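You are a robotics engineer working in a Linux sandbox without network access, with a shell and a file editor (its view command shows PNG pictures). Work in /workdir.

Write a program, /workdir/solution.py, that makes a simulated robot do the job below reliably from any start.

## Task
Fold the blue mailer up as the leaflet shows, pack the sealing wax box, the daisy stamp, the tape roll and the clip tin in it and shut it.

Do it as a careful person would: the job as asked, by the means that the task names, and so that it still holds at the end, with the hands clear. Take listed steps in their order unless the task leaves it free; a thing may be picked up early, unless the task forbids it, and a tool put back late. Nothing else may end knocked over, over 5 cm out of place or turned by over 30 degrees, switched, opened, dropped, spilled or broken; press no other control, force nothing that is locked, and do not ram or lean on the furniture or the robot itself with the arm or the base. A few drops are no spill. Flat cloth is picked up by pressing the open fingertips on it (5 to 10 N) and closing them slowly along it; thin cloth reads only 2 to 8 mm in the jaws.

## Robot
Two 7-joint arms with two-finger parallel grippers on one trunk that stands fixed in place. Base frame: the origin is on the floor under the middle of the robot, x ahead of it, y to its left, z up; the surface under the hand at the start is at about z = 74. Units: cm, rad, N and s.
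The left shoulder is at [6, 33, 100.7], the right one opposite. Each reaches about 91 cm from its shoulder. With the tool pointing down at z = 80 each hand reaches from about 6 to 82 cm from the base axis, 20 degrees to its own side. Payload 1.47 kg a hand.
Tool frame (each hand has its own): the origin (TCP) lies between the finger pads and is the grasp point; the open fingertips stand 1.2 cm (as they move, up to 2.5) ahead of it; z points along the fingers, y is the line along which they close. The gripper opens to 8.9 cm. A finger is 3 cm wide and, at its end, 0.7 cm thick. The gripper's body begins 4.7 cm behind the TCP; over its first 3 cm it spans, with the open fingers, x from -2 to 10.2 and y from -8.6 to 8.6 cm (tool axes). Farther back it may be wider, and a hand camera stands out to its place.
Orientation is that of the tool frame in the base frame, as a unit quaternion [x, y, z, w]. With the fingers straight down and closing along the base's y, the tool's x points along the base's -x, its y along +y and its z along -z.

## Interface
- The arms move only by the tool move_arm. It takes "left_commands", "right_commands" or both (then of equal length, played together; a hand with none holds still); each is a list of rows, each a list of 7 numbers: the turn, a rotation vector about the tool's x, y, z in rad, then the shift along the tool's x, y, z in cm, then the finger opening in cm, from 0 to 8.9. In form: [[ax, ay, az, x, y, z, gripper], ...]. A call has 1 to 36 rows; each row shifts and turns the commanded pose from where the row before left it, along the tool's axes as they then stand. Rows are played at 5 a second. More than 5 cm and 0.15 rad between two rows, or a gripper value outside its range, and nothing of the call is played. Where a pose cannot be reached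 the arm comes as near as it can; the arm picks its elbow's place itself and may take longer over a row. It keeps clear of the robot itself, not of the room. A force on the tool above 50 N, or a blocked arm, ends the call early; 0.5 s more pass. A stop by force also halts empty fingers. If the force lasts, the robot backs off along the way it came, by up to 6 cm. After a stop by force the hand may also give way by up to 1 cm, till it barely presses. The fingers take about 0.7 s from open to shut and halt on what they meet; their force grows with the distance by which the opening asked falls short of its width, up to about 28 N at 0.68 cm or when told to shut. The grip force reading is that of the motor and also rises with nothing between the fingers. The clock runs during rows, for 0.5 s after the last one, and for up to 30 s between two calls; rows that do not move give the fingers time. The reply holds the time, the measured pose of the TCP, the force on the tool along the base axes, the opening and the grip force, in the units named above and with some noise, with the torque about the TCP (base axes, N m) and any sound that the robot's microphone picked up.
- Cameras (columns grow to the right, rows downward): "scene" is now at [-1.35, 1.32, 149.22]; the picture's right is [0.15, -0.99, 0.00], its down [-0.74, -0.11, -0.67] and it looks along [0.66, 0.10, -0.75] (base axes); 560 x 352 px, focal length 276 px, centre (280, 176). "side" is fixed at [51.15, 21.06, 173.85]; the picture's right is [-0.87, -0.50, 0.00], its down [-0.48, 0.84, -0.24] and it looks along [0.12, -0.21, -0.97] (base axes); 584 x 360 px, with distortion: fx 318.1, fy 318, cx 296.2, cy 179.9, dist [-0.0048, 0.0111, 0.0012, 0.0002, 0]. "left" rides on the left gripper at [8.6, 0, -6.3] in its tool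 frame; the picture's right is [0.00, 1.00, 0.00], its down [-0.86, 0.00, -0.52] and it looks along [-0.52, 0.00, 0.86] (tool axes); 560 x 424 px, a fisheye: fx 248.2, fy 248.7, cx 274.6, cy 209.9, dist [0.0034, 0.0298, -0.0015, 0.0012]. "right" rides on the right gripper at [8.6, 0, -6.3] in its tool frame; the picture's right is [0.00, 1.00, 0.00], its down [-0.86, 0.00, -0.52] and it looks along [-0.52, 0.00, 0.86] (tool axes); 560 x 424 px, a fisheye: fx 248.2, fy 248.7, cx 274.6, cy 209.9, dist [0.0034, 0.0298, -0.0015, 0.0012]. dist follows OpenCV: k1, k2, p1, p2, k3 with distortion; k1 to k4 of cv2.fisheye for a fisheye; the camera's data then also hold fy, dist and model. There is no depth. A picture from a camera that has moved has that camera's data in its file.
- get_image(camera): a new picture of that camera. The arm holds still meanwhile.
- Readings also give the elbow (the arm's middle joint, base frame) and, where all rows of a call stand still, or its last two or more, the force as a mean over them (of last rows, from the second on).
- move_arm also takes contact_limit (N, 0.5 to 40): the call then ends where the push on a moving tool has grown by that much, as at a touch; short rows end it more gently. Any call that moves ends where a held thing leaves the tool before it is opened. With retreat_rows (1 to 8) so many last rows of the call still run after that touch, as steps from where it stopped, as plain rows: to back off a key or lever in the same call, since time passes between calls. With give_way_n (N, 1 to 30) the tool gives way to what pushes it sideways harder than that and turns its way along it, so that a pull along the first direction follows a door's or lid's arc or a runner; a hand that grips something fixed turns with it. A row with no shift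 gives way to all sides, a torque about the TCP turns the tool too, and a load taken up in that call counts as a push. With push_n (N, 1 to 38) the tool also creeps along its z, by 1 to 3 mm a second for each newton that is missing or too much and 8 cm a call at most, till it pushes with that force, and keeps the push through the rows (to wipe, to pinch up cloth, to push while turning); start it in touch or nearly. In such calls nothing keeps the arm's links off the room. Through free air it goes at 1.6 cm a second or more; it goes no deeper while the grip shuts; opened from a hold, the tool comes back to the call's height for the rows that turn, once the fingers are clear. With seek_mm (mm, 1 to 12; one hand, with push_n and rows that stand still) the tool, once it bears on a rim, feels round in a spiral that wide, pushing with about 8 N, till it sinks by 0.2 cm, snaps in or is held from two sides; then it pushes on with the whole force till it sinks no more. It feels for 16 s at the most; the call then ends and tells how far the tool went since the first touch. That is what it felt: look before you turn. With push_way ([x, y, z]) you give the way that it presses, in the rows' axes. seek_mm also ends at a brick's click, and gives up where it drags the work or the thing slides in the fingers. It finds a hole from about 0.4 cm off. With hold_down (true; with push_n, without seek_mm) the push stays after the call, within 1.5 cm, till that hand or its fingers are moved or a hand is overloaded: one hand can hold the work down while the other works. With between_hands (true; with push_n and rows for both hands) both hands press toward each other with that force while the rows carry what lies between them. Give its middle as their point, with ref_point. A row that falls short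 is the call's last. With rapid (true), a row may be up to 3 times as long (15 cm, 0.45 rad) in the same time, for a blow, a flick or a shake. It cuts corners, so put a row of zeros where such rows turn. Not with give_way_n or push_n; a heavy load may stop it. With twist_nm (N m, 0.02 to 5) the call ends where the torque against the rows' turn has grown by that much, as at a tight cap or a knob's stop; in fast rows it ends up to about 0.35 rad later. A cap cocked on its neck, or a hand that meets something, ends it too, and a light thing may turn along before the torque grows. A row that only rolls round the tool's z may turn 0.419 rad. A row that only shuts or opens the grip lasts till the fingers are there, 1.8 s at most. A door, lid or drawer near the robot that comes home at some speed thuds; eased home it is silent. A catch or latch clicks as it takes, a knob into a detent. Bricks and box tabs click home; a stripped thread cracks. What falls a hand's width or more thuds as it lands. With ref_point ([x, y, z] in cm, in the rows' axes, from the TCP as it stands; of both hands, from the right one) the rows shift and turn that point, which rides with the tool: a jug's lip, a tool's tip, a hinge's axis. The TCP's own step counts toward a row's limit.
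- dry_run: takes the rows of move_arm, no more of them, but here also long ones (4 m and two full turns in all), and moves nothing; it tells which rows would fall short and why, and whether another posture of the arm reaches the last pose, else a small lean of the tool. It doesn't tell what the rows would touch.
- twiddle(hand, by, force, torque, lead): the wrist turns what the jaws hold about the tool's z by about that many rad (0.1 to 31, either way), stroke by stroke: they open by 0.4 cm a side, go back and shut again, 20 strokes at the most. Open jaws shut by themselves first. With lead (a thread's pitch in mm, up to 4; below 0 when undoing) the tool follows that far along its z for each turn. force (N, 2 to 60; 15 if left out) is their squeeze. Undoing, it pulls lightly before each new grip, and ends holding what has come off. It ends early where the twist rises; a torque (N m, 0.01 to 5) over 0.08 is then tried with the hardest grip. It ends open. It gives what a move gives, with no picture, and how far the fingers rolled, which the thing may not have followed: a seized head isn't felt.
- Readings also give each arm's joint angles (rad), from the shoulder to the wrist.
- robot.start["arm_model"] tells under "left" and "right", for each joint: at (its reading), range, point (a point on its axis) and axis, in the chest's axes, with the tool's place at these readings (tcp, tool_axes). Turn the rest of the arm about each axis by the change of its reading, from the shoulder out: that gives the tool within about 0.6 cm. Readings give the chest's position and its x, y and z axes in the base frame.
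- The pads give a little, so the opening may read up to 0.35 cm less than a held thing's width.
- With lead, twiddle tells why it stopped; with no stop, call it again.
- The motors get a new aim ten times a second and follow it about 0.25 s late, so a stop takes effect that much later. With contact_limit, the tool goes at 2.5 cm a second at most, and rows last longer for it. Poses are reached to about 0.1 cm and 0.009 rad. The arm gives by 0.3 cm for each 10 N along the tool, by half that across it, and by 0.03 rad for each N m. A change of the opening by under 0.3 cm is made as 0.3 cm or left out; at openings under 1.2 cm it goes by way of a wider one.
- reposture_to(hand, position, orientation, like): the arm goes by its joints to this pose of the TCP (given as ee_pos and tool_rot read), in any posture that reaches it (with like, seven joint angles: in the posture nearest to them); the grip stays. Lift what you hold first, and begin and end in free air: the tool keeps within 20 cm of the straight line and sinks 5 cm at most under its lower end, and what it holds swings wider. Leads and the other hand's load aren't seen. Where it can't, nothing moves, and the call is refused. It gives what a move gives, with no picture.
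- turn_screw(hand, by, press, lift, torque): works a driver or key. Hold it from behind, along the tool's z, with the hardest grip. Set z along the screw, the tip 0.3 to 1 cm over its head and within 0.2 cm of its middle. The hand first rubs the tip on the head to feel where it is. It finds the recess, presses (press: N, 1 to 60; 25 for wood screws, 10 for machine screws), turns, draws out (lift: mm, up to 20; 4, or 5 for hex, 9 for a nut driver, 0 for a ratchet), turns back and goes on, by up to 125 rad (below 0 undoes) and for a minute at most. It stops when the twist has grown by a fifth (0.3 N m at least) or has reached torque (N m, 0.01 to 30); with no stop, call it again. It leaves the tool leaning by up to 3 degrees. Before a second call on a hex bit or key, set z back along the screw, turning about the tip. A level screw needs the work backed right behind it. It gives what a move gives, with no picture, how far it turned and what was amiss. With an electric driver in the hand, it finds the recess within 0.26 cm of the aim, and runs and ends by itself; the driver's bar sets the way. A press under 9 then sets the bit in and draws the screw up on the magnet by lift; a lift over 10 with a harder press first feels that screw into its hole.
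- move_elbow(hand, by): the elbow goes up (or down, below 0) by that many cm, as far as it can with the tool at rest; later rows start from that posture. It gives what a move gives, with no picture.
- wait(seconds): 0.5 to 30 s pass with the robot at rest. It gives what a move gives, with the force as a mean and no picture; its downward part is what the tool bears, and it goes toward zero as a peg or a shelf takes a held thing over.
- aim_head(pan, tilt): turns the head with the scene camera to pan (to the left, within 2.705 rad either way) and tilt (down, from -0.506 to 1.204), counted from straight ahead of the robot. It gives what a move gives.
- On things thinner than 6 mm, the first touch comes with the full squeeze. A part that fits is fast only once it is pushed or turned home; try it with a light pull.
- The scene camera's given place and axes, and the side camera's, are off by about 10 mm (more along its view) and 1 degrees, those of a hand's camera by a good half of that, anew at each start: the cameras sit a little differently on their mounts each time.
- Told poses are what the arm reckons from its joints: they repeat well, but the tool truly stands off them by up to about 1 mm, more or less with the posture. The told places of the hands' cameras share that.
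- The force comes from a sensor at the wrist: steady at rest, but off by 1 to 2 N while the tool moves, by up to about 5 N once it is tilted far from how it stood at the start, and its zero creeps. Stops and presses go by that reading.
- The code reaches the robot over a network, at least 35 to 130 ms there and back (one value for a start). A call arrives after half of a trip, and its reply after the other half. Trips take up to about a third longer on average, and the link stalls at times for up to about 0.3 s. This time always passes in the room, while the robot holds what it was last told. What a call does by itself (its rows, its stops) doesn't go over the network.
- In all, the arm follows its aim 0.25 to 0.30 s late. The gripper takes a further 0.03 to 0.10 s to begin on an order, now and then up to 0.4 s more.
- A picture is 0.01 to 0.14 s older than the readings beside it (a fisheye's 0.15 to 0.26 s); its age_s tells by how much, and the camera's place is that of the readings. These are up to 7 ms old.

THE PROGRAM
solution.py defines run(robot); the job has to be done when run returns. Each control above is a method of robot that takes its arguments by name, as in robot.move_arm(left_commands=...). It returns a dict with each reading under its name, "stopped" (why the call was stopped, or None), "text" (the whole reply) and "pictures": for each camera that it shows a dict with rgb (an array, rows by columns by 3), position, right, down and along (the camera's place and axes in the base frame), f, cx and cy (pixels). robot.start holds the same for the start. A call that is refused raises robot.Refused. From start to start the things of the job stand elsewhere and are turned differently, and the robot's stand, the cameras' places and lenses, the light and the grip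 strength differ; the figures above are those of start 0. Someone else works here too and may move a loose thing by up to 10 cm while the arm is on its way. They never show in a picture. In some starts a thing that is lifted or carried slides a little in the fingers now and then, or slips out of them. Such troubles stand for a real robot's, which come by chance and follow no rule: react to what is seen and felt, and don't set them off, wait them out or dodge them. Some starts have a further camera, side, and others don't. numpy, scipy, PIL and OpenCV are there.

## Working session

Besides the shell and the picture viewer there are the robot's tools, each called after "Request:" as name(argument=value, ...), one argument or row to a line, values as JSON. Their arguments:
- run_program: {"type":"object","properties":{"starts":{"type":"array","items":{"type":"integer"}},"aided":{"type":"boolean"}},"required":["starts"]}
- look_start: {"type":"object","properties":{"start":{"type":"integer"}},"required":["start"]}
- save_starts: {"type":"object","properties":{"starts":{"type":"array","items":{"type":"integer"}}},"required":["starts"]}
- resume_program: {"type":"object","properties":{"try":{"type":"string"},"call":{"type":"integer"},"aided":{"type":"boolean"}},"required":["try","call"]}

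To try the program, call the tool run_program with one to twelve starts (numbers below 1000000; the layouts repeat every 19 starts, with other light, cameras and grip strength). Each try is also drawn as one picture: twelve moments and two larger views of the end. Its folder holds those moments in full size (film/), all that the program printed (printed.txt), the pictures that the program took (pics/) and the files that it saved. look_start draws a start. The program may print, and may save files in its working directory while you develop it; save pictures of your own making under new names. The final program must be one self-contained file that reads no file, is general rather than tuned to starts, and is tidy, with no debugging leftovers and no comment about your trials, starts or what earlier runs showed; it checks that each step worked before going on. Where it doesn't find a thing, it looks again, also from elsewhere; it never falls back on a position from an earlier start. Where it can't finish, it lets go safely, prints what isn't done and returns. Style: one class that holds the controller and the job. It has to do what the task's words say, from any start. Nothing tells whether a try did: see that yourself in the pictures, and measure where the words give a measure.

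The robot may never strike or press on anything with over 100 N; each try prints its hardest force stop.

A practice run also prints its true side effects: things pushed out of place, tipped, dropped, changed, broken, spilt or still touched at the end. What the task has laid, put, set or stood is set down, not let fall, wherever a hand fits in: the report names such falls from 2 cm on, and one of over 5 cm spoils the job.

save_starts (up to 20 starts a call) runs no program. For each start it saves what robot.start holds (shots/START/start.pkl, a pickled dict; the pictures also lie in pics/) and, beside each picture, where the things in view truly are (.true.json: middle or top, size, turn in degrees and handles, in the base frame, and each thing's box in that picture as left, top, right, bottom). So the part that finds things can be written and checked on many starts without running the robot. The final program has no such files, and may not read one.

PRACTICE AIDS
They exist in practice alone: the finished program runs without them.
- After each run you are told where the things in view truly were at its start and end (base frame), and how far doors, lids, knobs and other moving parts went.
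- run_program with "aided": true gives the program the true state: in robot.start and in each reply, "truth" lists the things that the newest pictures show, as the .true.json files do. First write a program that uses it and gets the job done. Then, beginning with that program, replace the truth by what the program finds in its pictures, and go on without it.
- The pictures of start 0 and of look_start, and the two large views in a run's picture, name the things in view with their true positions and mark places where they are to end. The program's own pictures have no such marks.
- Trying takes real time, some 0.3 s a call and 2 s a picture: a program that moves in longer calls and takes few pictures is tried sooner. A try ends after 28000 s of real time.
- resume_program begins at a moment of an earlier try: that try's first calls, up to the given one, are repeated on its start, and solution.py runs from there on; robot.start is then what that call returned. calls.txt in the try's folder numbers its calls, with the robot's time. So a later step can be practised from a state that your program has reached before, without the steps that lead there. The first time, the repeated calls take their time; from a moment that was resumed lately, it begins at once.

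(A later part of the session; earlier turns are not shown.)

```bash
cd /workdir && ls && cat mk && cat a_head.py && cat b_motion.py
```

```text
__pycache__
a_head.py
armmodel.py
b_motion.py
bak
c_vision.py
cam.py
d_steps.py
dev.py
dry.py
e_pack.py
ed.py
exp.py
exp_main.py
f_shut.py
fake.py
kin.py
lg
lib2.py
mk
model.py
mont.py
old
opt.py
packtest.py
pics
post.py
runs
shots
solution.py
start0
steps.py
tail.py
tmp
vt.py
#!/bin/bash
# ./mk            fresh build;  ./mk RUN STAGE   build that resumes at this stage of that run
cd /workdir; cat a_head.py b_motion.py c_vision.py d_steps.py e_pack.py f_shut.py dev.py armmodel.py exp.py > solution.py
if [ -n "$2" ]; then d=$(ls -d runs/$1*); [ -f $d/state_$2.txt ] || { echo NO STATE; echo "raise SystemExit" > solution.py; exit 1; }; echo "STATE = '$(cat $d/state_$2.txt)'" >> solution.py; echo $d $(grep "^== $2 " $d/log.txt); else echo "STATE = None" >> solution.py; fi
python3 -m py_compile solution.py
"""Folds the blue mailer, packs the four gifts into it and shuts it.

Places on the mailer are given in its own frame (u, v, z), in cm: the origin is the middle of its
floor on the table, u runs toward the lid and v to the left. Angles are in degrees. A tool attitude
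is a triple: the lean from straight down toward x and toward y, and the heading of the tool's x.
A waypoint is (TCP position, attitude, finger opening).
"""
import re

import cv2
import numpy as np
from scipy.optimize import least_squares
from scipy.spatial import cKDTree
from scipy.spatial.transform import Rotation

LEFT, RIGHT = 'left', 'right'
HAND, SIDE = {1: LEFT, -1: RIGHT}, {LEFT: 1, RIGHT: -1}
DOWN, AHEAD = (0, 0, -1), (1, 0, 0)
FLIP = np.diag([1.0, -1.0, -1.0])
# Joint angles at which each arm points its tool down over the table, with the elbow up.
EASY = {LEFT: (-0.08, -0.4, 0, 2.25, 0, 1.29, -0.08), RIGHT: (0.57, -0.05, 0, 1.92, 0, 1.28, 0.05)}
# The gifts: length, width, height, whether round, and their places (u, v) in the mailer.
GIFTS = {'sealing wax box': (8.0, 3.2, 2.0, False, (0.4, -4.5)), 'daisy stamp': (4.0, 3.0, 2.2, False, (-1.9, -0.35)),
         'tape roll': (4.1, 4.1, 2.0, True, (-1.7, 4.15)), 'clip tin': (4.3, 4.3, 2.0, True, (2.55, 2.2))}
# Spheres (x, y, z in the tool frame, radius) that cover a shut gripper and its camera.
GRIPPER = np.array([(0, 0, 1.2, 1.6), (0, 0, -2, 2), (0, 2.5, -6.5, 3), (0, -2.5, -6.5, 3), (9, 0, -8, 2),
                    (-4.5, 0, -11, 2.5), (0, 0, -13, 5.3)])


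def sin(a):
    return np.sin(np.radians(a))


def cos(a):
    return np.cos(np.radians(a))


def turn(axis, angle):
    return Rotation.from_euler(axis, angle, degrees=True).as_matrix()


def unit(v):
    return np.asarray(v, float) / np.linalg.norm(v)


def fingertip(gap):
    """How far the fingertips stand ahead of the TCP at this opening."""
    return np.sqrt(5.5 ** 2 - (gap / 2 - 0.9) ** 2) - 3.0


def lean(azimuth, tilt, heading=None):
    """The attitude that points `tilt` off straight down, toward `azimuth`."""
    return np.array([tilt * cos(azimuth), tilt * sin(azimuth), azimuth if heading is None else heading])


def tool_axes(attitude):
    x, y, heading = attitude
    return Rotation.from_rotvec(np.radians([y, -x, 0])).as_matrix() @ turn('z', heading) @ FLIP


def attitude_of(axes, near=0):
    """The inverse of tool_axes, with the heading taken within half a turn of `near`."""
    z = axes[:, 2]
    attitude = lean(np.degrees(np.arctan2(z[1], z[0])), np.degrees(np.arccos(np.clip(-z[2], -1, 1))), 0)
    x = (tool_axes(attitude) @ FLIP).T @ axes[:, 0]
    attitude[2] = (np.degrees(np.arctan2(x[1], x[0])) - near + 180) % 360 - 180 + near
    return attitude


def rectangle(u0, u1, v0, v1):
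    return [(u0, v0), (u1, v0), (u1, v1), (u0, v1)]


def cut_out():
    """The panels of the blank: (parent, point on the crease, way out from it, outline when flat)."""
    def mirrored(half):
        return half + [(u, -v) for u, v in half[::-1]]

    ear = [(5.8, 8.85), (11.07, 8.85), (10.92, 11.4), (9.4, 14), (5.8, 14)]
    wing = [(11.5, 8.24), (11.75, 9.25), (12.45, 10.4), (13.45, 11.4), (14.8, 12.3), (16.25, 13.1), (20.1, 13.1), (21.9, 8.24)]
    panels = {'floor': (None, (0, 0), (1, 0), rectangle(-5.6, 5.6, -9.08, 9.08)),
              'front': ('floor', (-5.6, 0), (-1, 0), mirrored([(-5.6, 8.85), (-11.24, 8.85), (-11.24, 1), (-10.4, 0.6)])),
              'back': ('floor', (5.6, 0), (1, 0), rectangle(5.6, 11.3, -8.85, 8.85)),
              'lid': ('back', (11.3, 0), (1, 0), rectangle(11.3, 22.28, -8.24, 8.24)),
              'tuck': ('lid', (22.28, 0), (1, 0), mirrored([(22.28, 7.85), (25.3, 7.85), (26.4, 7.5), (27.1, 6.75), (27.4, 5.6)]))}
    for s, side in HAND.items():
        for name, parent, crease, outline in (
                ('front ear', 'front', 8.85, [(-u, v) for u, v in ear]),
                ('back ear', 'back', 8.85, ear),
                ('wall', 'floor', 9.08, rectangle(-5.55, 5.55, 9.08, 14.79)),
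                ('wall top', side + ' wall', 14.79, rectangle(-5.4, 5.4, 14.79, 15.27)),
                ('inner wall', side + ' wall top', 15.27, [(-5.3, 15.27), (5.3, 15.27), (5.1, 20.65), (-5.1, 20.65)]),
                ('lid wing', 'lid', 8.24, wing)):
            panels[f'{side} {name}'] = (parent, (0, s * crease), (0, s), [(u, s * v) for u, v in outline])
    return panels


def ring(outline):
    """Points at most 1 cm apart round an outline."""
    corners = np.array(outline, float)
    return np.concatenate([np.linspace(a, b, int(np.linalg.norm(b - a)) + 1, endpoint=False)
                           for a, b in zip(corners, np.roll(corners, -1, axis=0))])


PANELS = cut_out()
RIMS = {name: ring(panel[3]) for name, panel in PANELS.items()}
RIM_SIZES = [len(rim) for rim in RIMS.values()]
RIM_NEXT = np.concatenate([np.roll(part, -1) for part in np.split(np.arange(sum(RIM_SIZES)), np.cumsum(RIM_SIZES)[:-1])])


def fold(angles):
    """Where each panel lies at these crease angles, as a 4 x 4 transform of the flat blank."""
    frames = {}
    for name, (parent, point, way, _) in PANELS.items():
        own = np.eye(4)
        own[:3, :3] = Rotation.from_rotvec(np.radians(angles.get(name, 0)) * np.array([way[1], -way[0], 0])).as_matrix()
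        own[:3, 3] = (*point, 0) - own[:3, :3] @ (*point, 0) + (0, 0, 0 if parent else 0.09)
        frames[name] = frames[parent] @ own if parent else own
    return frames


def on_panel(angles, name, u, v):
    """A point on the outside of a panel, and the way that a push there folds it."""
    frame = fold(angles)[name]
    return (frame @ (u, v, -0.09, 1))[:3], frame[:3, 2]


class Unfinished(Exception):
    """A step could not be done."""


class MailerJob:
    def __init__(self, robot):
        self.robot = robot
        self.reading = robot.start
        self.arms = robot.start['arm_model']
        self.chest = np.array(robot.start['chest position'])
        self.pose = {hand: self.measured_pose(hand, 0) for hand in (LEFT, RIGHT)}
        self.gap = {hand: min(8.9, robot.start[hand + '_finger_gap']) for hand in (LEFT, RIGHT)}
        self.random = np.random.default_rng(0)
        self.table = 74.0
        self.left_bound = 55.0
        self.angles = {}
        self.camera_error = {camera: np.zeros(6) for camera in ('scene', LEFT, RIGHT)}
        self.clicks = 0
        self.resting = set()
        self.set_frame((60, 20), 0)

    # ---- Moving the arms

    def call(self, name, **arguments):
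        reply = getattr(self.robot, name)(**arguments)
        if 'left_ee_pos' in reply:
            self.reading = reply
            self.clicks += 'click' in reply['text']
        return reply

    def measured_pose(self, hand, near):
        axes = Rotation.from_quat(self.reading[hand + '_tool_rot']).as_matrix()
        return np.array(self.reading[hand + '_ee_pos'], float), attitude_of(axes, near)

    @staticmethod
    def subdivide(paths, step, swing):
        """Cuts paths that are played together into rows of at most `step` cm and `swing` rad."""
        rows = [[path[0]] for path in paths]
        for i in range(1, max(map(len, paths))):
            legs = [(row[-1], path[min(i, len(path) - 1)]) for row, path in zip(rows, paths)]
            size = max(max(np.linalg.norm(b[0] - a[0]) / step, np.radians(np.linalg.norm(b[1] - a[1])) / swing)
                       for a, b in legs)
            count = max(1, int(np.ceil(size - 1e-6)))
            for row, (a, b) in zip(rows, legs):
                row += [(a[0] + (b[0] - a[0]) * t, a[1] + (b[1] - a[1]) * t, b[2]) for t in np.arange(1, count + 1) / count]
        return rows

    @staticmethod
    def rows(points):
        """The move_arm rows that lead through these waypoints."""
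        rows = []
        for (p, a, _), (q, b, gap) in zip(points, points[1:]):
            back = tool_axes(a).T
            rows.append([float(x) for x in (*Rotation.from_matrix(back @ tool_axes(b)).as_rotvec(), *back @ (q - p), gap)])
        return rows

    def move_both(self, paths, step=4.0, swing=0.14, **options):
        """Takes each hand in `paths` through its waypoints; returns the last reply."""
        self.resting -= set(paths)
        dense = dict(zip(paths, self.subdivide([[self.here(hand), *path] for hand, path in paths.items()], step, swing)))
        reply = self.call('move_arm', **{hand + '_commands': self.rows(points[:37]) for hand, points in dense.items()}, **options)
        short, stop = 'short' in reply['text'], reply['stopped']
        row = re.search(r'stopped in row (\d+)', reply['text'])
        done = int(row[1]) if row else 36
        remaining = {hand: [self.here(hand)] for hand in self.pose if stop}
        for hand, points in dense.items():
            place, attitude, self.gap[hand] = points[:done + 1][-1]
            self.pose[hand], remaining[hand] = (place, attitude), points[done + (not stop):]
        for hand, (place, attitude) in self.pose.items():
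            got = self.measured_pose(hand, attitude[2])
            astray = np.linalg.norm(got[0] - place) > 0.45 or np.linalg.norm(got[1] - attitude) > 2.5
            if stop or (hand in paths and (short or (astray and np.linalg.norm(reply[hand + '_wrist_force']) < 3))):
                self.pose[hand] = got
        if stop and 'left the tool' not in stop and 'contact_limit' in options:
            return reply
        if short or (stop and 'left the tool' not in stop):
            raise Unfinished('an arm was stopped or fell short')
        return self.move_both(remaining, step, swing, **options) if all(remaining.values()) else reply

    def move(self, hand, path, **options):
        return self.move_both({hand: path}, **options)

    def here(self, hand, shift=(0, 0, 0), gap=None):
        place, attitude = self.pose[hand]
        return place + shift, attitude, self.gap[hand] if gap is None else gap

    def chain(self, hand, joints):
        """TCP, tool axes, joint points and joint axes for each row of joint angles."""
        arm = self.arms[hand]
        axes, shift = np.tile(np.eye(3), (len(joints), 1, 1)), np.tile(self.chest, (len(joints), 1))
        points, shafts = [], []
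        for i in range(7):
            points.append(axes @ arm['point'][i] + shift)
            shafts.append(axes @ unit(arm['axis'][i]))
            own = Rotation.from_rotvec(shafts[i] * (joints[:, i:i + 1] - arm['at'][i])).as_matrix()
            axes, shift = own @ axes, np.einsum('nij,nj->ni', own, shift - points[i]) + points[i]
        return axes @ arm['tcp'] + shift, axes @ np.transpose(arm['tool_axes']), np.stack(points, 1), np.stack(shafts, 1)

    def follow(self, hand, joints, waypoint, rounds):
        """Brings each row of joint angles to a waypoint by least joint motion, as the arm does."""
        low, high = np.transpose(self.arms[hand]['range'])
        goal = tool_axes(waypoint[1])
        for _ in range(rounds):
            tcp, axes, points, shafts = self.chain(hand, joints)
            miss = np.c_[(waypoint[0] - tcp) / 30, Rotation.from_matrix(goal @ axes.transpose(0, 2, 1)).as_rotvec()]
            slope = np.concatenate([np.cross(shafts, tcp[:, None] - points) / 30, shafts], 2)
            room = np.minimum(joints - low, high - joints)
            eased = slope * np.clip(room / 0.4, 0.05, 1)[..., None]
            change = (eased @ np.linalg.solve(slope.transpose(0, 2, 1) @ eased + 2e-3 * np.eye(6), miss[..., None]))[..., 0]
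            joints = np.clip(joints + change / np.maximum(1, np.abs(change).max(1, keepdims=True) / 0.3), low, high)
        ease = np.linalg.svd(slope, compute_uv=False)[:, -1]
        return joints, 30 * np.linalg.norm(miss, axis=1), room.min(1), ease, points

    def clearance(self, tcp, axes, gap):
        """How far the gripper stays from the mailer at each of these poses."""
        spheres = np.r_[GRIPPER, [(0, s * (gap / 2 + 3), -4, 1.8) for s in HAND]]
        balls = tcp[..., None, :] + spheres[:, :3] @ np.swapaxes(axes, -1, -2)
        return (cKDTree(self.card_points()).query(balls)[0] - spheres[:, 3]).min(-1)

    def swing_cost(self, hand, start, end):
        """How near a joint-space move comes to the mailer and the table, and how far it bows out."""
        t = np.linspace(0, 1, 12)[:, None, None]
        tcp, axes, _, _ = self.chain(hand, (start + (end - start) * t).reshape(-1, 7))
        tcp, axes = tcp.reshape(12, -1, 3), axes.reshape(12, -1, 3, 3)
        lowest = (tcp[..., 2:] + axes[..., 2, :] @ GRIPPER[:, :3].T - GRIPPER[:, 3]).min(-1)
        clear = np.minimum(self.clearance(tcp, axes, self.gap[hand]), lowest - self.table - 2)
        bow = np.linalg.norm(tcp - tcp[0] - (tcp[-1] - tcp[0]) * t, axis=2)
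        cost = 0.6 * np.maximum(0, 3 - clear) + 2 * np.maximum(0, 1 - clear) + 0.3 * np.maximum(0, bow - 14) + 0.02 * bow
        return cost.max(0) + 0.1 * np.linalg.norm(end - start, axis=1)

    def postures(self, hand, path):
        """Joint angles for the first waypoint, best first for playing the whole path and leaving again, and their cost."""
        seeds = EASY[hand] + self.random.normal(size=(200, 7)) * (0.7, 0.5, 0.7, 0.3, 0.9, 0.3, 0.9)
        seeds[::3, 5] -= 2.1
        first = joints = self.follow(hand, seeds, path[0], 40)[0]
        side, cost = SIDE[hand], np.zeros((7, len(seeds)))
        other = self.chain(HAND[-side], np.array([self.reading[HAND[-side] + '_joint angles']]))[2][0]
        other = cKDTree(np.r_[np.linspace(other[1], other[3], 6), np.linspace(other[3], other[4], 8), other[6:]])
        for waypoint in self.subdivide([path], 2.5, 0.09)[0]:
            joints, miss, room, ease, points = self.follow(hand, joints, waypoint, 3)
            elbow = points[:, 3]
            cost = np.maximum(cost, [3 * (miss - 0.1), 3 * (0.5 - room), 12 * (0.17 - ease),
                                     0.3 * (points[..., 1].max(1) + 7 - self.left_bound),
                                     0.1 * (14 - side * elbow[:, 1]), 0.1 * (self.table + 24 - elbow[:, 2]),
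                                     0.2 * (20 - other.query(np.r_[np.linspace(elbow, points[:, 4], 4), [points[:, 6]]])[0].min(0))])
        now, rests = (np.tile(q, (len(seeds), 1)) for q in (self.reading[hand + '_joint angles'], self.rest_pose(hand)[1]))
        cost = np.r_[cost, [self.swing_cost(hand, now, first), self.swing_cost(hand, joints, rests)]]
        order = np.argsort(cost.sum(0))
        self.plan_note = cost[:, order[0]]
        return first[order][:40:5], cost.sum(0).min()

    def reposture(self, hand, waypoint, postures):
        place, attitude = waypoint[:2]
        self.resting.discard(hand)
        for joints in postures:
            try:
                self.call('reposture_to', hand=hand, position=[float(x) for x in place], like=[float(x) for x in joints],
                          orientation=[float(x) for x in Rotation.from_matrix(tool_axes(attitude)).as_quat()])
            except self.robot.Refused:
                continue
            self.pose[hand] = self.measured_pose(hand, attitude[2])
            return
        raise Unfinished(f'the {hand} arm found no way to its next place')

    def ready(self, hand, path):
        """Takes the hand to the start of a path, in a posture from which the arm can play all of it."""
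        self.reposture(hand, path[0], self.postures(hand, path)[0])

    def rest_pose(self, hand):
        """The waypoint and joint angles at which a hand waits beside the mailer, with its camera on it."""
        y = min(self.origin[1] + 20 * SIDE[hand], 22 + 22 * SIDE[hand])
        waypoint = np.array([52, y, self.table + 33]), np.array([0, 0, 45 * SIDE[hand]]), self.gap[hand]
        return waypoint, self.follow(hand, np.array([EASY[hand]]), waypoint, 30)[0][0]

    def rest(self, *hands):
        for hand in hands:
            waypoint, joints = self.rest_pose(hand)
            self.reposture(hand, waypoint, [joints] * 4)
            self.resting.add(hand)

    # ---- The mailer's frame

    def set_frame(self, middle, heading):
        self.origin = np.array([middle[0], middle[1], self.table])
        self.heading = heading
        self.frame = turn('z', heading)

    def card_points(self):
        """Points about 1 cm apart on all panels, in the base frame."""
        points = []
        for name, frame in fold(self.angles).items():
            outline = np.array(PANELS[name][3])
            u, v = np.meshgrid(*(np.linspace(a, b, int(b - a) + 2) for a, b in zip(outline.min(0), outline.max(0))))
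            points.append(np.c_[u.ravel(), v.ravel()] @ frame[:3, :2].T + frame[:3, 3])
        return np.concatenate(points) @ self.frame.T + self.origin

    def at(self, place, attitude, gap=0.0, spot=(0, 0, 0)):
        """The waypoint that puts a spot of the fingertips (tool axes, from their middle) at a place on the mailer."""
        attitude = self.frame @ attitude + (0, 0, self.heading)
        tip = np.add(spot, (0, 0, fingertip(gap)))
        return self.origin + self.frame @ place - tool_axes(attitude) @ tip, attitude, gap

    def touch(self, place, attitude, way=DOWN):
        """The waypoint that puts the corner of the shut fingertips that is foremost along `way` at a place."""
        x, y, _ = tool_axes(attitude).T @ unit(way)
        return self.at(place, attitude, 0.0, (1.5 * np.tanh(8 * x), 0.45 * np.tanh(4 * y), 0))
```

```bash
cd /workdir && cat c_vision.py
```

```text
    # ---- Seeing

    def project(self, view, points):
        """Pixel positions of points in the base frame, and the pixels per cm there."""
        error = self.camera_error[view['camera']]
        axes = np.transpose([view['right'], view['down'], view['along']]) @ Rotation.from_rotvec(error[3:] / 50).as_matrix()
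        local = (points - view['position']) @ axes - error[:3]
        off, depth = np.linalg.norm(local[..., :2], axis=-1) + 1e-9, local[..., 2]
        if view.get('model') == 'fisheye':
            angle, depth = np.minimum(np.arctan2(off, depth), 1.5), np.hypot(off, depth)
            radius = angle * np.polyval([*view['dist'][::-1], 1], angle ** 2)
        else:
            depth = np.maximum(depth, 5)
            radius = off / depth
        return local[..., :2] * (radius / off)[..., None] * (view['f'], view.get('fy', view['f'])) + (view['cx'], view['cy']), view['f'] / depth

    def robot_balls(self, hand):
        """Spheres (middles, radii) that cover an arm and its gripper as they stand."""
        joints = self.chain(hand, np.array([self.reading[hand + '_joint angles']]))[2][0]
        (tcp, attitude), gap = self.measured_pose(hand, 0), self.reading[hand + '_finger_gap']
        own = [(0, s * (gap / 2 + 0.5), z, 1.9) for s in HAND for z in (1.2, -0.5, -2)]
        own += [(0, s * (gap / 2 + 2.5), -4, 2.4) for s in HAND] + [(0, 0, -z, 5.3) for z in range(13, 30, 4)]
        own = np.r_[own, GRIPPER[2:6]]
        arm = np.concatenate([np.linspace(joints[i], joints[j], 8) for i, j in ((1, 3), (3, 4), (4, 6))])
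        return np.r_[tcp + own[:, :3] @ tool_axes(attitude).T, arm], np.r_[own[:, 3], [7.5] * len(arm)]

    def view(self, camera):
        """A new picture, with where it is blue and where the robot does not hide the table."""
        view = dict(self.call('get_image', camera=camera)['pictures'][camera], camera=camera)
        rgb = cv2.GaussianBlur(view['rgb'].astype(np.float32), (0, 0), 0.7)
        view['blueness'] = rgb[..., 2] - rgb[..., 0]
        view['blue'] = view['blueness'] > 0.1 * (rgb[..., 2] + rgb[..., 0]) + 2
        hidden = np.zeros(rgb.shape[:2], np.uint8)
        for hand in (LEFT, RIGHT):
            middles, radii = self.robot_balls(hand)
            ahead = (middles - view['position']) @ view['along'] > radii
            for (column, row), scale, radius in zip(*self.project(view, middles[ahead]), radii[ahead]):
                cv2.circle(hidden, (int(column), int(row)), int(1.1 * scale * radius), 1, -1)
        rows, columns = np.indices(hidden.shape)
        view['open'] = (hidden == 0) & (np.hypot(columns - view['cx'], rows - view['cy']) < 1.08 * view['f'])
        return view

    def rims(self):
        """The points round each panel in the base frame, and the panels' normals there."""
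        frames = fold(self.angles)
        points = np.concatenate([rim @ frames[name][:3, :2].T + frames[name][:3, 3] for name, rim in RIMS.items()])
        normals = np.repeat([frames[name][:3, 2] for name in RIMS], RIM_SIZES, axis=0)
        return points @ self.frame.T + self.origin, normals @ self.frame.T

    @staticmethod
    def silhouette(view, pixels):
        mask = np.zeros(view['blue'].shape, np.uint8)
        for rim in np.split(np.rint(16 * pixels).astype(np.int32), np.cumsum(RIM_SIZES)[:-1]):
            cv2.fillPoly(mask, [rim], 1, cv2.LINE_8, 4)
        return mask

    def mismatch(self, views, points):
        """The area of the supposed mailer that is not blue, less the area that is, in cm² a picture."""
        total = 0
        for view in views:
            pixels, scale = self.project(view, points)
            shown = (self.silhouette(view, pixels) > 0) & view['open']
            total += (np.count_nonzero(shown) - 2 * np.count_nonzero(shown & view['blue'])) / np.mean(scale) ** 2
        return total / len(views)

    def edges(self, view, reach):
        """Pairs points of the supposed outline with the blue's edge, up to `reach` cm across it."""
        def sample(image, places):
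            places = places.astype(np.float32)
            return cv2.remap(image.astype(np.float32), places[..., 0], places[..., 1], cv2.INTER_LINEAR)

        points, normals = self.rims()
        pixels, scale = self.project(view, points)
        along = pixels[RIM_NEXT] - pixels
        across = along[:, ::-1] * (1, -1) / (np.linalg.norm(along, axis=1, keepdims=True) + 1e-9)
        middles = pixels + along / 2
        inside = sample(self.silhouette(view, pixels), middles[:, None] + across[:, None] * [[-2], [2]])
        across *= np.sign(inside[:, :1] - inside[:, 1:])
        face = np.sign(np.sum((self.project(view, points + normals)[0] - pixels) * across, axis=1))
        width = max(3, reach * np.mean(scale))
        steps = np.arange(-width - 2, width + 2.1, 0.5)
        lines = middles[:, None] + across[:, None] * steps[:, None]
        outer = (inside.min(1) < 0.05) & (inside.max(1) > 0.5) & (sample(view['open'], lines).min(1) > 0.5)
        blueness, blue = sample(view['blueness'], lines), sample(view['blue'], lines)
        drop = blueness[:, 3:-5] - blueness[:, 5:-3]
        drop = np.maximum(drop, 0) * (blue[:, :-8] > 0.5) * (blue[:, 8:] < 0.5)
        steps = steps[4:-4]
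        best = np.argmax(drop * np.exp(-(steps / width) ** 2), axis=1)
        peak = np.maximum(drop - 0.5 * drop[np.arange(len(best)), best][:, None], 0) * (abs(steps - steps[best][:, None]) < 1.6)
        found = np.flatnonzero(outer & (peak.sum(1) > 2))
        offset = peak[found] @ steps / peak[found].sum(1)
        return found, face[found], across[found], np.sum(middles * across, axis=1)[found] + offset, np.count_nonzero(outer)

    def fit(self, views, creases=(), cameras=(), reaches=(1.5, 1.0, 0.6, 0.4)):
        """Fits the mailer's place, the given creases and the given cameras' mounts to the blue's edges.

        Returns the share of the visible outline that lies on such an edge."""
        def apply(values):
            self.set_frame(values[:2], 5 * values[2])
            self.angles.update(zip(creases, 10 * values[3:]))
            self.camera_error.update(zip(cameras, values[3 + len(creases):].reshape(-1, 6)))

        def misses(values):
            apply(values)
            (points, normals), parts = self.rims(), []
            for view, (found, face, across, wanted, _) in zip(views, pairs):
                places = (points[found] + points[RIM_NEXT[found]]) / 2 + 0.09 * face[:, None] * normals[found]
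                parts.append(np.sum(self.project(view, places)[0] * across, axis=1) - wanted)
            return np.concatenate(parts)

        values = np.r_[self.origin[:2], self.heading / 5, [self.angles.get(name, 0) / 10 for name in creases],
                       np.ravel([self.camera_error[camera] for camera in cameras])]
        prior = np.r_[values[:3 + len(creases)], np.zeros(6 * len(cameras))]
        pull = np.diag(np.r_[[0.05] * 3, [1.0] * len(creases), [2.0] * 6 * len(cameras)])
        for reach in np.repeat(reaches, 2):
            pairs = [self.edges(view, reach) for view in views]
            miss = misses(values)
            slope = np.transpose([(misses(values + 0.01 * step) - miss) / 0.01 for step in np.eye(len(values))])
            change = np.zeros(len(values))
            for _ in range(6):
                weighted = slope.T / (1 + ((miss + slope @ change) / (2 * reach)) ** 2)
                change = -np.linalg.solve(weighted @ slope + pull, weighted @ miss + pull @ (values - prior))
            values = values + change
            apply(values)
        return np.count_nonzero(abs(misses(values)) < 1.5) / max(1, sum(pair[-1] for pair in pairs))


    def look(self, *hands):
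        """Pictures from the head and from these hands, or from those that are at rest."""
        self.call('wait', seconds=0.5)
        return [self.view(camera) for camera in ('scene', *(hands or sorted(self.resting)))]

    def search(self, views, middle, turns):
        """Tries places round `middle` and headings on a grid that narrows, and keeps the best."""
        def cost(place):
            self.set_frame(place[:2], place[2])
            return self.mismatch(views, local @ self.frame.T + self.origin)

        local = (self.rims()[0] - self.origin) @ self.frame
        shifts = np.arange(-12, 13, 3)
        best = min(((middle[0] + x, middle[1] + y, a) for x in shifts for y in shifts for a in turns), key=cost)
        for size in (1.5, 1.5, 0.7, 0.7):
            best = min((best + size * (np.array(step) - 1) * (1, 1, 3) for step in np.ndindex(3, 3, 3)), key=cost)
        cost(best)

    def find_blank(self):
        """Looks round for the flat blank with the head camera."""
        grid = np.stack(np.meshgrid(np.arange(30, 100), np.arange(-60, 70), [self.table]), -1)[:, :, 0]
        for pan in (0.2, 0.6, -0.4):
            self.call('aim_head', pan=pan, tilt=0.88)
            views = self.look()
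            pixels = self.project(views[0], grid)[0].astype(np.float32)
            blue = cv2.GaussianBlur(cv2.remap(views[0]['blue'].astype(np.float32), pixels, None, cv2.INTER_LINEAR), (0, 0), 8)
            self.search(views, grid.reshape(-1, 3)[blue.argmax()], range(-180, 180, 15))
            if self.fit(views) > 0.5:
                return
        raise Unfinished('the blue mailer was not found')

    def calibrate(self):
        """Fits the cameras' mounts to views of the flat blank with the hands turned different ways."""
        views = []
        for left, right in ((-25, 170), (150, -110)):
            for hand, heading in ((LEFT, left), (RIGHT, right)):
                self.ready(hand, [(self.rest_pose(hand)[0][0], lean(0, 0, heading), 0)])
            views += self.look(LEFT, RIGHT)[1:]
        self.rest(LEFT, RIGHT)
        views += self.look()
        return self.fit(views, cameras=list(self.camera_error), reaches=(4, 3, 2, 1, 0.6, 0.4))

    def survey(self, y):
        """A picture from the right hand, held over the table at `y`."""
        self.ready(RIGHT, [(np.array([60, y, self.table + 26]), lean(0, 0, 180), 0)])
        self.call('wait', seconds=0.5)
        return self.view(RIGHT)
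```

```bash
cd /workdir && cat d_steps.py
```

```text
    # ---- Folding

    def feel_table(self):
        """Finds the table's height by touching the blank, and its front edge by running a finger against it."""
        above = self.at((0, 0, 7), lean(0, 0, 0))
        self.move(LEFT, [above])
        if not self.move(LEFT, [self.here(LEFT, (0, 0, -12))], step=0.34, contact_limit=4)['stopped']:
            raise Unfinished('the table was not felt')
        self.table = self.reading['left_ee_pos'][2] - fingertip(0) - 0.18
        self.set_frame(self.origin, self.heading)
        self.move(LEFT, [above])
        self.rest(LEFT)
        start = np.array([self.origin[0] - 20, self.origin[1] - 28, self.table - 1.5 + fingertip(0)])
        path = [(start + shift, lean(0, 0, 90), 0) for shift in ((0, 0, 15), (0, 0, 0), (17, 0, 0))]
        self.ready(RIGHT, path + path[:1])
        self.move(RIGHT, path[1:2], step=2.5)
        if not self.move(RIGHT, path[2:], step=0.5, contact_limit=4)['stopped']:
            raise Unfinished("the table's edge was not felt")
        self.edge = self.reading['right_ee_pos'][0] + 1.1
        self.move(RIGHT, [self.here(RIGHT, (-2, 0, 0)), self.here(RIGHT, (-2, 0, 18))])

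    def slide(self, x, y, heading):
        """Drags the blank over the table with a fingertip on each of its side wings."""
        def fingers(z):
            leans = {1: lean(-60, 12, -90), -1: lean(70, 35, 90)}
            return {HAND[s]: self.touch((0, 14 * s, z), self.frame.T @ a - (0, 0, self.heading)) for s, a in leans.items()}

        def path(stages):
            return {hand: [stage[hand] for stage in stages] for hand in (LEFT, RIGHT)}

        start = np.array([*self.origin[:2], self.heading])
        way = ((x, y, heading) - start) * 1.22
        above, down, drag = [fingers(14), fingers(0.8)], [fingers(-0.3)] * 2, []
        count = int(np.ceil(max(np.linalg.norm(way[:2]) / 0.8, abs(way[2]) / 3)))
        for t in np.arange(1, count + 1) / count:
            self.set_frame((start + way * t)[:2], start[2] + way[2] * t)
            drag.append(fingers(-0.3))
        leave = [fingers(1.5), fingers(12)]
        for hand, whole in path(above + drag + leave).items():
            self.ready(hand, whole)
        self.move_both(path(above))
        self.move_both(path(down), step=0.4)
        self.move_both(path(drag + leave))
        self.rest(LEFT, RIGHT)

    def frontal(self, tilt):
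        """An attitude `tilt` toward the lid that keeps the right wrist away from the left shoulder."""
        azimuth = np.interp(self.origin[1], (18, 30), (22, 54))
        return lean(azimuth, np.degrees(np.arctan2(sin(tilt), cos(tilt) * cos(azimuth))))

    def crease_back(self):
        """Pins the back wall down and tips the floor up against it, which leaves the back crease half set."""
        def pin(u, z):
            return self.touch((u, 3, z), lean(180, 20, 0))

        def hook(u, z, v=-4.5):
            return self.touch((u, v, z), self.frontal(32), AHEAD)

        def lift(a):
            return self.touch((5.6 - 15 * cos(a), -4.5, 15 * sin(a)), self.frontal(np.interp(a, (0, 90), (32, 52))), (1, 0, 0.3))

        unpin = [pin(9.7, 2), pin(9.7, 10), pin(4.2, 18)]
        arc = [lift(a) for a in (*np.linspace(-5, 95, 15), *np.linspace(95, 20, 8))] + [hook(-16, 3), hook(-16, 14, -13.5)]
        self.ready(LEFT, [pin(9.2, 9), *unpin])
        self.ready(RIGHT, [hook(-15, 8), hook(-14, -1.8), *arc])
        self.move_both({LEFT: [pin(9.2, 0.8)], RIGHT: [hook(-14, -1.8)]})
        self.move_both({LEFT: [pin(9.2, -0.5)] * 2, RIGHT: [hook(-9.8, -1.8)] * 2}, step=1.5)
        self.move(RIGHT, arc)
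        self.move(LEFT, unpin)
        self.rest(LEFT, RIGHT)

    def behind(self, angle, radius=None, v=None):
        """The right fingertips against the outside of the back wall or lid, which stand at `angle`."""
        if radius is None:
            knots = (28, 45, 62, 77, 88, 98, 115, 135, 165)
            radius = np.interp(angle, knots, (12, 11.5, 10.5, 8.7, 7, 5.5, 5.1, 5, 5))
            v = np.interp(angle, knots, (-10.4, -10.4, -10.2, -9.2, -7.6, -6.6, -5.8, -5.5, -5.8))
        azimuth = np.interp(angle, (45, 85), (85, 105)) - self.heading
        attitude = lean(azimuth, np.interp(angle, (90, 135, 160), (70, 50, 28)), azimuth - 90)
        return self.touch((5.6 + radius * cos(angle), v, radius * sin(angle)), attitude, (-sin(angle), 0, cos(angle)))

    def fold_back(self, raised=38):
        """Presses the raised floor down, which lifts the lid, then pushes the back wall over from behind."""
        def pin(a, off):
            place = (5.6 - 7.1 * cos(a) + off * sin(a), -5, 7.1 * sin(a) + off * cos(a))
            return self.touch(place, lean(0, 52 - a, -90), (-sin(a), 0, -cos(a)))

        def shifted(waypoint, shift):
            return waypoint[0] + shift, *waypoint[1:]

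        down = [pin(a, 0.3) for a in np.linspace(raised, 3, 9)] + [pin(0, 0), shifted(pin(0, -0.4), (-0.3, 0, 0))]
        beside, away = self.behind(28, 12, -19), self.behind(50, 8, -20)
        over = [self.behind(a) for a in np.linspace(28, 169, 29)]
        back = [self.behind(a, 5, v) for a, v in zip(np.linspace(155, 70, 8), np.linspace(-5.6, -7, 8))] + [away]
        self.ready(LEFT, [pin(raised, 12), pin(raised, 2), *down, pin(0, 12)])
        self.ready(RIGHT, [shifted(beside, (-8, -6, 16)), beside, *over, *back, shifted(away, (-8, -6, 14))])
        self.move_both({LEFT: [pin(raised, 2)], RIGHT: [shifted(beside, (0, 0, 6))]})
        self.move(LEFT, down)
        self.move(RIGHT, [beside, over[0]], step=2.5)
        self.move(RIGHT, over[1:])
        self.call('wait', seconds=5)
        self.move(RIGHT, back)
        self.move_both({LEFT: [pin(0, 1.5), pin(0, 12)], RIGHT: [shifted(away, (0, 0, 2)), shifted(away, (-8, -6, 14))]})
        self.angles.update(back=90, lid=-10)
        self.rest(LEFT, RIGHT)

    def pin(self, u, z):
        return self.touch((u, 4.5, z), lean(-90, 20, 90) + (4 * max(u, 0), 0, 0))

    def pin_floor(self, u):
        """The left hand, which is just above the floor, presses it on to the table."""
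        self.move(LEFT, [self.pin(u, 0.8), self.pin(u, 0.1)] + [self.pin(u - 0.5, -0.8)] * 2, step=0.7)

    def turn_to_edge(self):
        """Drags the right side wall round the pinning finger until it overhangs the table enough to be hooked."""
        def finger(z, angle=0):
            return self.touch((0, 4.5, 0) + turn('z', angle) @ (2, -18, z), lean(30, 25, 20))

        angle = np.degrees(1.2 * (self.overhang(-1) - 3) / 17.5)
        above, drag = [finger(14), finger(0.8)], [finger(-0.3, a) for a in np.linspace(0, angle, 6)]
        leave = [finger(1.5, angle), finger(14, angle)]
        self.ready(RIGHT, above + drag + leave)
        self.move(RIGHT, above)
        self.move(RIGHT, drag, step=0.4)
        self.move(RIGHT, leave)
        self.rest(RIGHT)

    def before(self, angle):
        """The right fingertips against the outside of the front wall, which stands at `angle`."""
        attitude = self.frontal(np.interp(angle, (120, 160), (33, 19)))
        return self.touch((-5.6 - 4.4 * cos(angle), -4.5, 4.4 * sin(angle)), attitude, AHEAD)

    def fold_front(self):
        """Hooks the front wall where it overhangs the table and folds it over."""
        def free(u, v, z):
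            return self.touch((u, v, z), self.frontal(33), AHEAD)

        under = [free(-15, -7.5, 8), free(-14, -4.5, -1.8), free(-9.9, -4.5, -1.8)]
        over = [self.before(a) for a in np.linspace(-20, 168, 21)]
        back = [self.before(a) for a in np.linspace(150, 70, 7)] + [free(-11, -5.5, 5), free(-11, -9.5, 12)]
        self.ready(RIGHT, under + over + back)
        self.move(RIGHT, under + over)
        self.call('wait', seconds=5)
        self.move(RIGHT, back)
        self.angles['front'] = 87
        self.rest(RIGHT)

    def fold_ear(self, s, wall):
        """Folds the ear of the front or back wall on side s (1 left, -1 right) into the box."""
        hand, name, t = HAND[s], f'{HAND[s]} {wall} ear', 1 if wall == 'back' else -1

        def push(angle, off=0, up=0, out=0):
            place, way = on_panel({wall: 86.5 + 2.5 * s, name: angle}, name, np.interp(angle, (90, 150), (7.8, 6.9)) * t, (12.24 + out) * s)
            attitude = lean(s * np.interp(angle, (0, 50), (-110, -85)), 49, 10 * s) if t > 0 else lean(-62 * s, 26, 0)
            return self.touch(place - off * way + (0, 0, up), attitude, way)

        near = [push(-38, 2, 10, 5), push(-38, 2, 4, 2)] if t > 0 else [push(-38, 2, 12)]
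        over = [push(-38, 1.5)] + [push(a) for a in np.linspace(-35, 158, 17)]
        back = [push(a) for a in np.linspace(150, 70, 6)] + [push(65, 1, 3, 3), push(65, 1, 16, 3)]
        self.ready(hand, near + over + back)
        self.move(hand, near + over)
        self.call('wait', seconds=3)
        self.move(hand, back)
        self.angles[name] = 88
        self.rest(hand)

    def square_walls(self):
        """Nudges the back wall (by way of the lid) and the front wall upright, which lowers their ears."""
        def lid(u, z):
            return self.touch((u, -4.5, z), lean(75, 50, 0), (-1, 0, 0))

        free = self.touch((-11, -9.5, 12), self.frontal(33), AHEAD)
        for near, push in (([lid(16, 27), lid(16, 17.5)], [lid(11, 18.5), lid(5.4, 18.5)]),
                           ([free, self.before(58), self.before(75)], [self.before(85), self.before(92)])):
            self.ready(RIGHT, near + push + near[::-1])
            self.move(RIGHT, near)
            self.move(RIGHT, push, step=np.linalg.norm(push[1][0] - push[0][0]) / 5)
            self.move(RIGHT, near[::-1])
            self.rest(RIGHT)
        self.angles['lid'] = 0

    def overhang(self, s):
        """How far the side wall s sticks out over the table's edge where it is hooked."""
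        return self.edge - (self.origin + self.frame @ (-5.55, 13 * s, 0))[0]

    def jaw(self, s, u, out, z, gap, roll=0, tilt=25, finger=1):
        """The tip of the outer (1) or inner (-1) finger `out` cm outside the crease of the side wall s."""
        attitude = attitude_of(turn('y', -tilt) @ turn('x', -s * roll) @ FLIP)
        return self.at((u, s * (9.08 + out), z), attitude, gap, (0, -finger * s * gap / 2, 0))

    def palm(self, s, z, gap):
        """The fingers astride the side wall s, leaning so far that the palm reaches its top."""
        return self.jaw(s, 2.6, gap / 2 - 0.24, z, gap, tilt=45)

    def rolling(self, s):
        """The path on which the inner finger curls the inner wall over while the outer one backs the wall."""
        return [self.jaw(s, -1.4, -1.6, 9, 4.5, 40, finger=-1), self.jaw(s, -0.2, 0.45, 5.3, 4.5, 40),
                self.jaw(s, -0.2, 0.45, 5, 4.5, 18), self.jaw(s, -0.2, 0.4, 4.2, 4), self.jaw(s, -0.2, 0.35, 3, 2.9),
                self.jaw(s, -0.2, 0.35, 2.2, 2.7)]

    def ready_for_side(self, s, start):
        self.ready(HAND[s], start + self.rolling(s) + [self.palm(s, 1.4, 0.6), *self.leave_side(s)])

    def raise_right_side(self):
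        """Hooks the right side wall where it overhangs the table and stands it up."""
        def hook(a, u=-4.4, radius=4.0):
            attitude = attitude_of(turn('y', -35) @ turn('x', np.interp(a, (10, 70), (0, 40))) @ FLIP)
            return self.at((u, -9.08 - radius * cos(a) - 0.5 * sin(max(a, 0)), radius * sin(a)), attitude, 0, (1.5, 0, 0))

        under = [self.at((-7.5, -17, 9), lean(0, 35), 0, (1.5, 0, 0)), hook(10, -7.5, 6), hook(-28, -7, 4.6)]
        up = [hook(a, np.interp(a, (55, 80), (-4.4, -3))) for a in np.linspace(-20, 80, 13)]
        behind = [self.jaw(-1, -2.8, 1.1, 6.5, 0, 40, 32), self.jaw(-1, -1.8, 0.5, 9.3, 0, 40)]
        self.ready_for_side(-1, under + up + behind)
        self.move(RIGHT, under)
        if self.move(RIGHT, [hook(-28, -4.4, 4.6)], step=0.7, contact_limit=6)['stopped']:
            raise Unfinished('the finger did not get under the side wall')
        self.move(RIGHT, up)
        self.move(RIGHT, behind, step=1.0)

    def raise_left_side(self):
        """The right hand tips the box by its wall; the left finger gets under the far wing and stands it up."""
        def finger(out, z):
            return self.jaw(1, -1.4, out, z, 0, 40)

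        def tipped(angle):
            place, attitude, gap = hold
            edge, roll = self.origin + self.frame @ (0, -9.2, 0), self.frame @ turn('x', angle) @ self.frame.T
            return edge + roll @ (place - edge), attitude_of(roll @ tool_axes(attitude)), gap

        hold = self.here(RIGHT)
        up = [finger(r * cos(a), r * sin(a)) for a, r in zip(np.linspace(24, 91, 12), np.linspace(10.3, 9.3, 12))]
        self.ready_for_side(1, [finger(13.5, 9), finger(13.5, 1.4), finger(9.9, 1.4)] + up)
        self.move_both({LEFT: [finger(13.5, 1.4)], RIGHT: [tipped(10)]}, step=2, swing=0.04)
        self.move(LEFT, [finger(9.9, 1.4)], step=1.0)
        self.move_both({LEFT: [finger(9.7, 3.2), up[0]], RIGHT: [tipped(9), tipped(0)]}, step=1.0, swing=0.04)
        self.move(LEFT, up)

    def roll_over(self, s):
        """Rolls the inner wall over the ears and presses its tabs into their slots until they click."""
        hand, clicks = HAND[s], self.clicks
        self.move(hand, self.rolling(s), step=0.8)
        self.move(hand, [self.jaw(s, -0.2, 0.3, z, gap) for z, gap in ((2.45, 2.2), (2.7, 1.75), (3, 1.3), (3, 1.3))])
        for depth in (1.4, 1.1, 0.9):
            self.move(hand, [self.palm(s, 2.9, 1.3)] * 2 + [self.palm(s, 2.9, 0.6)] * 4, step=1.0)
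            self.move(hand, [self.palm(s, depth, 0.6)] * 3, step=0.3)
            self.move(hand, [self.palm(s, depth, 1.3)] * 4 + [self.palm(s, 2.9, 1.3)])
            if self.clicks > clicks:
                self.angles.update({f'{hand} {name}': 90 for name in ('wall', 'wall top', 'inner wall')})
                return
        raise Unfinished(f'the {hand} wall did not click home')

    def grip_side(self, s):
        """Shuts the fingers, which stand astride the finished side wall s."""
        self.move(HAND[s], [self.jaw(s, -0.2, 0.5, 2.6, 1.5)] * 2 + [self.jaw(s, -0.2, -0.24, 2.6, 0)] * 4, step=1.5)

    def leave_side(self, s):
        return [self.jaw(s, -0.2, 1, 2.8, 2.5)] * 3 + [self.jaw(s, -0.2, 1, 9, 2.5), self.jaw(s, -0.5, 2, 15, 2.5)]

    def carry(self, s, x, y, heading):
        """Slides the box by its gripped side wall."""
        place, attitude, gap = self.here(HAND[s])
        swing, arm = turn('z', heading - self.heading), place - self.origin
        attitude = swing @ attitude + (0, 0, heading - self.heading)
        self.set_frame((x, y), heading)
        self.move(HAND[s], [(self.origin + swing @ arm, attitude, gap)], step=1.0, swing=0.05)

    def release_side(self, s):
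        self.move(HAND[s], self.leave_side(s))
        self.rest(HAND[s])

    def on_lid(self, s, lid, gap, off=0):
        """The fingers of the hand on side s astride the lid's top, `off` cm short of their hold."""
        frame = fold({'back': 89, 'lid': lid})['lid']
        attitude = attitude_of(turn('y', 1 - lid) @ tool_axes(lean(-90 * s, 35, 90 * s)), 90 * s)
        return self.at((frame @ (21.25 + off, (3.8 + 0.3 * off) * s, 0, 1))[:3], attitude, gap)

    def hold_lid(self, s, then=()):
        lid = self.angles['lid']
        self.ready(HAND[s], [self.on_lid(s, lid, 0, 11), self.on_lid(s, lid, 0), *then, self.on_lid(s, lid, 0, 10)])
        self.move(HAND[s], [self.on_lid(s, lid, 6, 10)] * 3 + [self.on_lid(s, lid, 6)] + [self.on_lid(s, lid, 0)] * 5)

    def release_lid(self, s):
        self.move(HAND[s], [self.on_lid(s, self.angles['lid'], 4, off) for off in (0, 0, 0, 10)])

    def fold_lid_wing(self, s):
        """Folds the lid's wing on side s while the other hand holds the lid by its top."""
        hand, name = HAND[s], HAND[s] + ' lid wing'

        def push(angle, off=0, up=0, out=0):
            place, way = on_panel({'back': 89, 'lid': self.angles['lid'], name: angle}, name, 17.6, (11.74 + out) * s)
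            attitude = lean(s * np.interp(angle, (0, 50, 150), (-105, -88, -70)), 42, 10 * s)
            return self.touch(place - off * way + (0, 0, up), attitude, way)

        near = [push(0, 2.5, 10, 3), push(0, 1.5)]
        over = [push(a) for a in np.linspace(0, 162, 15)]
        back = [push(a) for a in np.linspace(150, 70, 6)] + [push(65, 2, 3, 3), push(65, 2, 12, 3)]
        self.hold_lid(-s)
        self.ready(hand, near + over + back)
        self.move(hand, near + over)
        self.call('wait', seconds=5)
        self.move(hand, back)
        self.release_lid(-s)
        self.angles[name] = 88
        self.rest(LEFT, RIGHT)

    def lower_lid(self):
        """Takes the lid by its top, slides the box away from the table's edge and creases the lid half down."""
        swing = [self.on_lid(1, a, 0) for a in (*np.linspace(self.angles['lid'], 75, 12), *np.linspace(70, 42, 4))]
        swing = [(place + self.frame @ (4, 0, 0), *others) for place, *others in swing]
        self.hold_lid(1, swing)
        self.move(LEFT, swing[:12], step=1.5)
        self.call('wait', seconds=4)
        self.move(LEFT, swing[12:], step=1.5)
        self.set_frame(self.origin + self.frame @ (4, 0, 0), self.heading)
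        self.angles['lid'] = 42
        self.release_lid(1)
        self.rest(LEFT)
```

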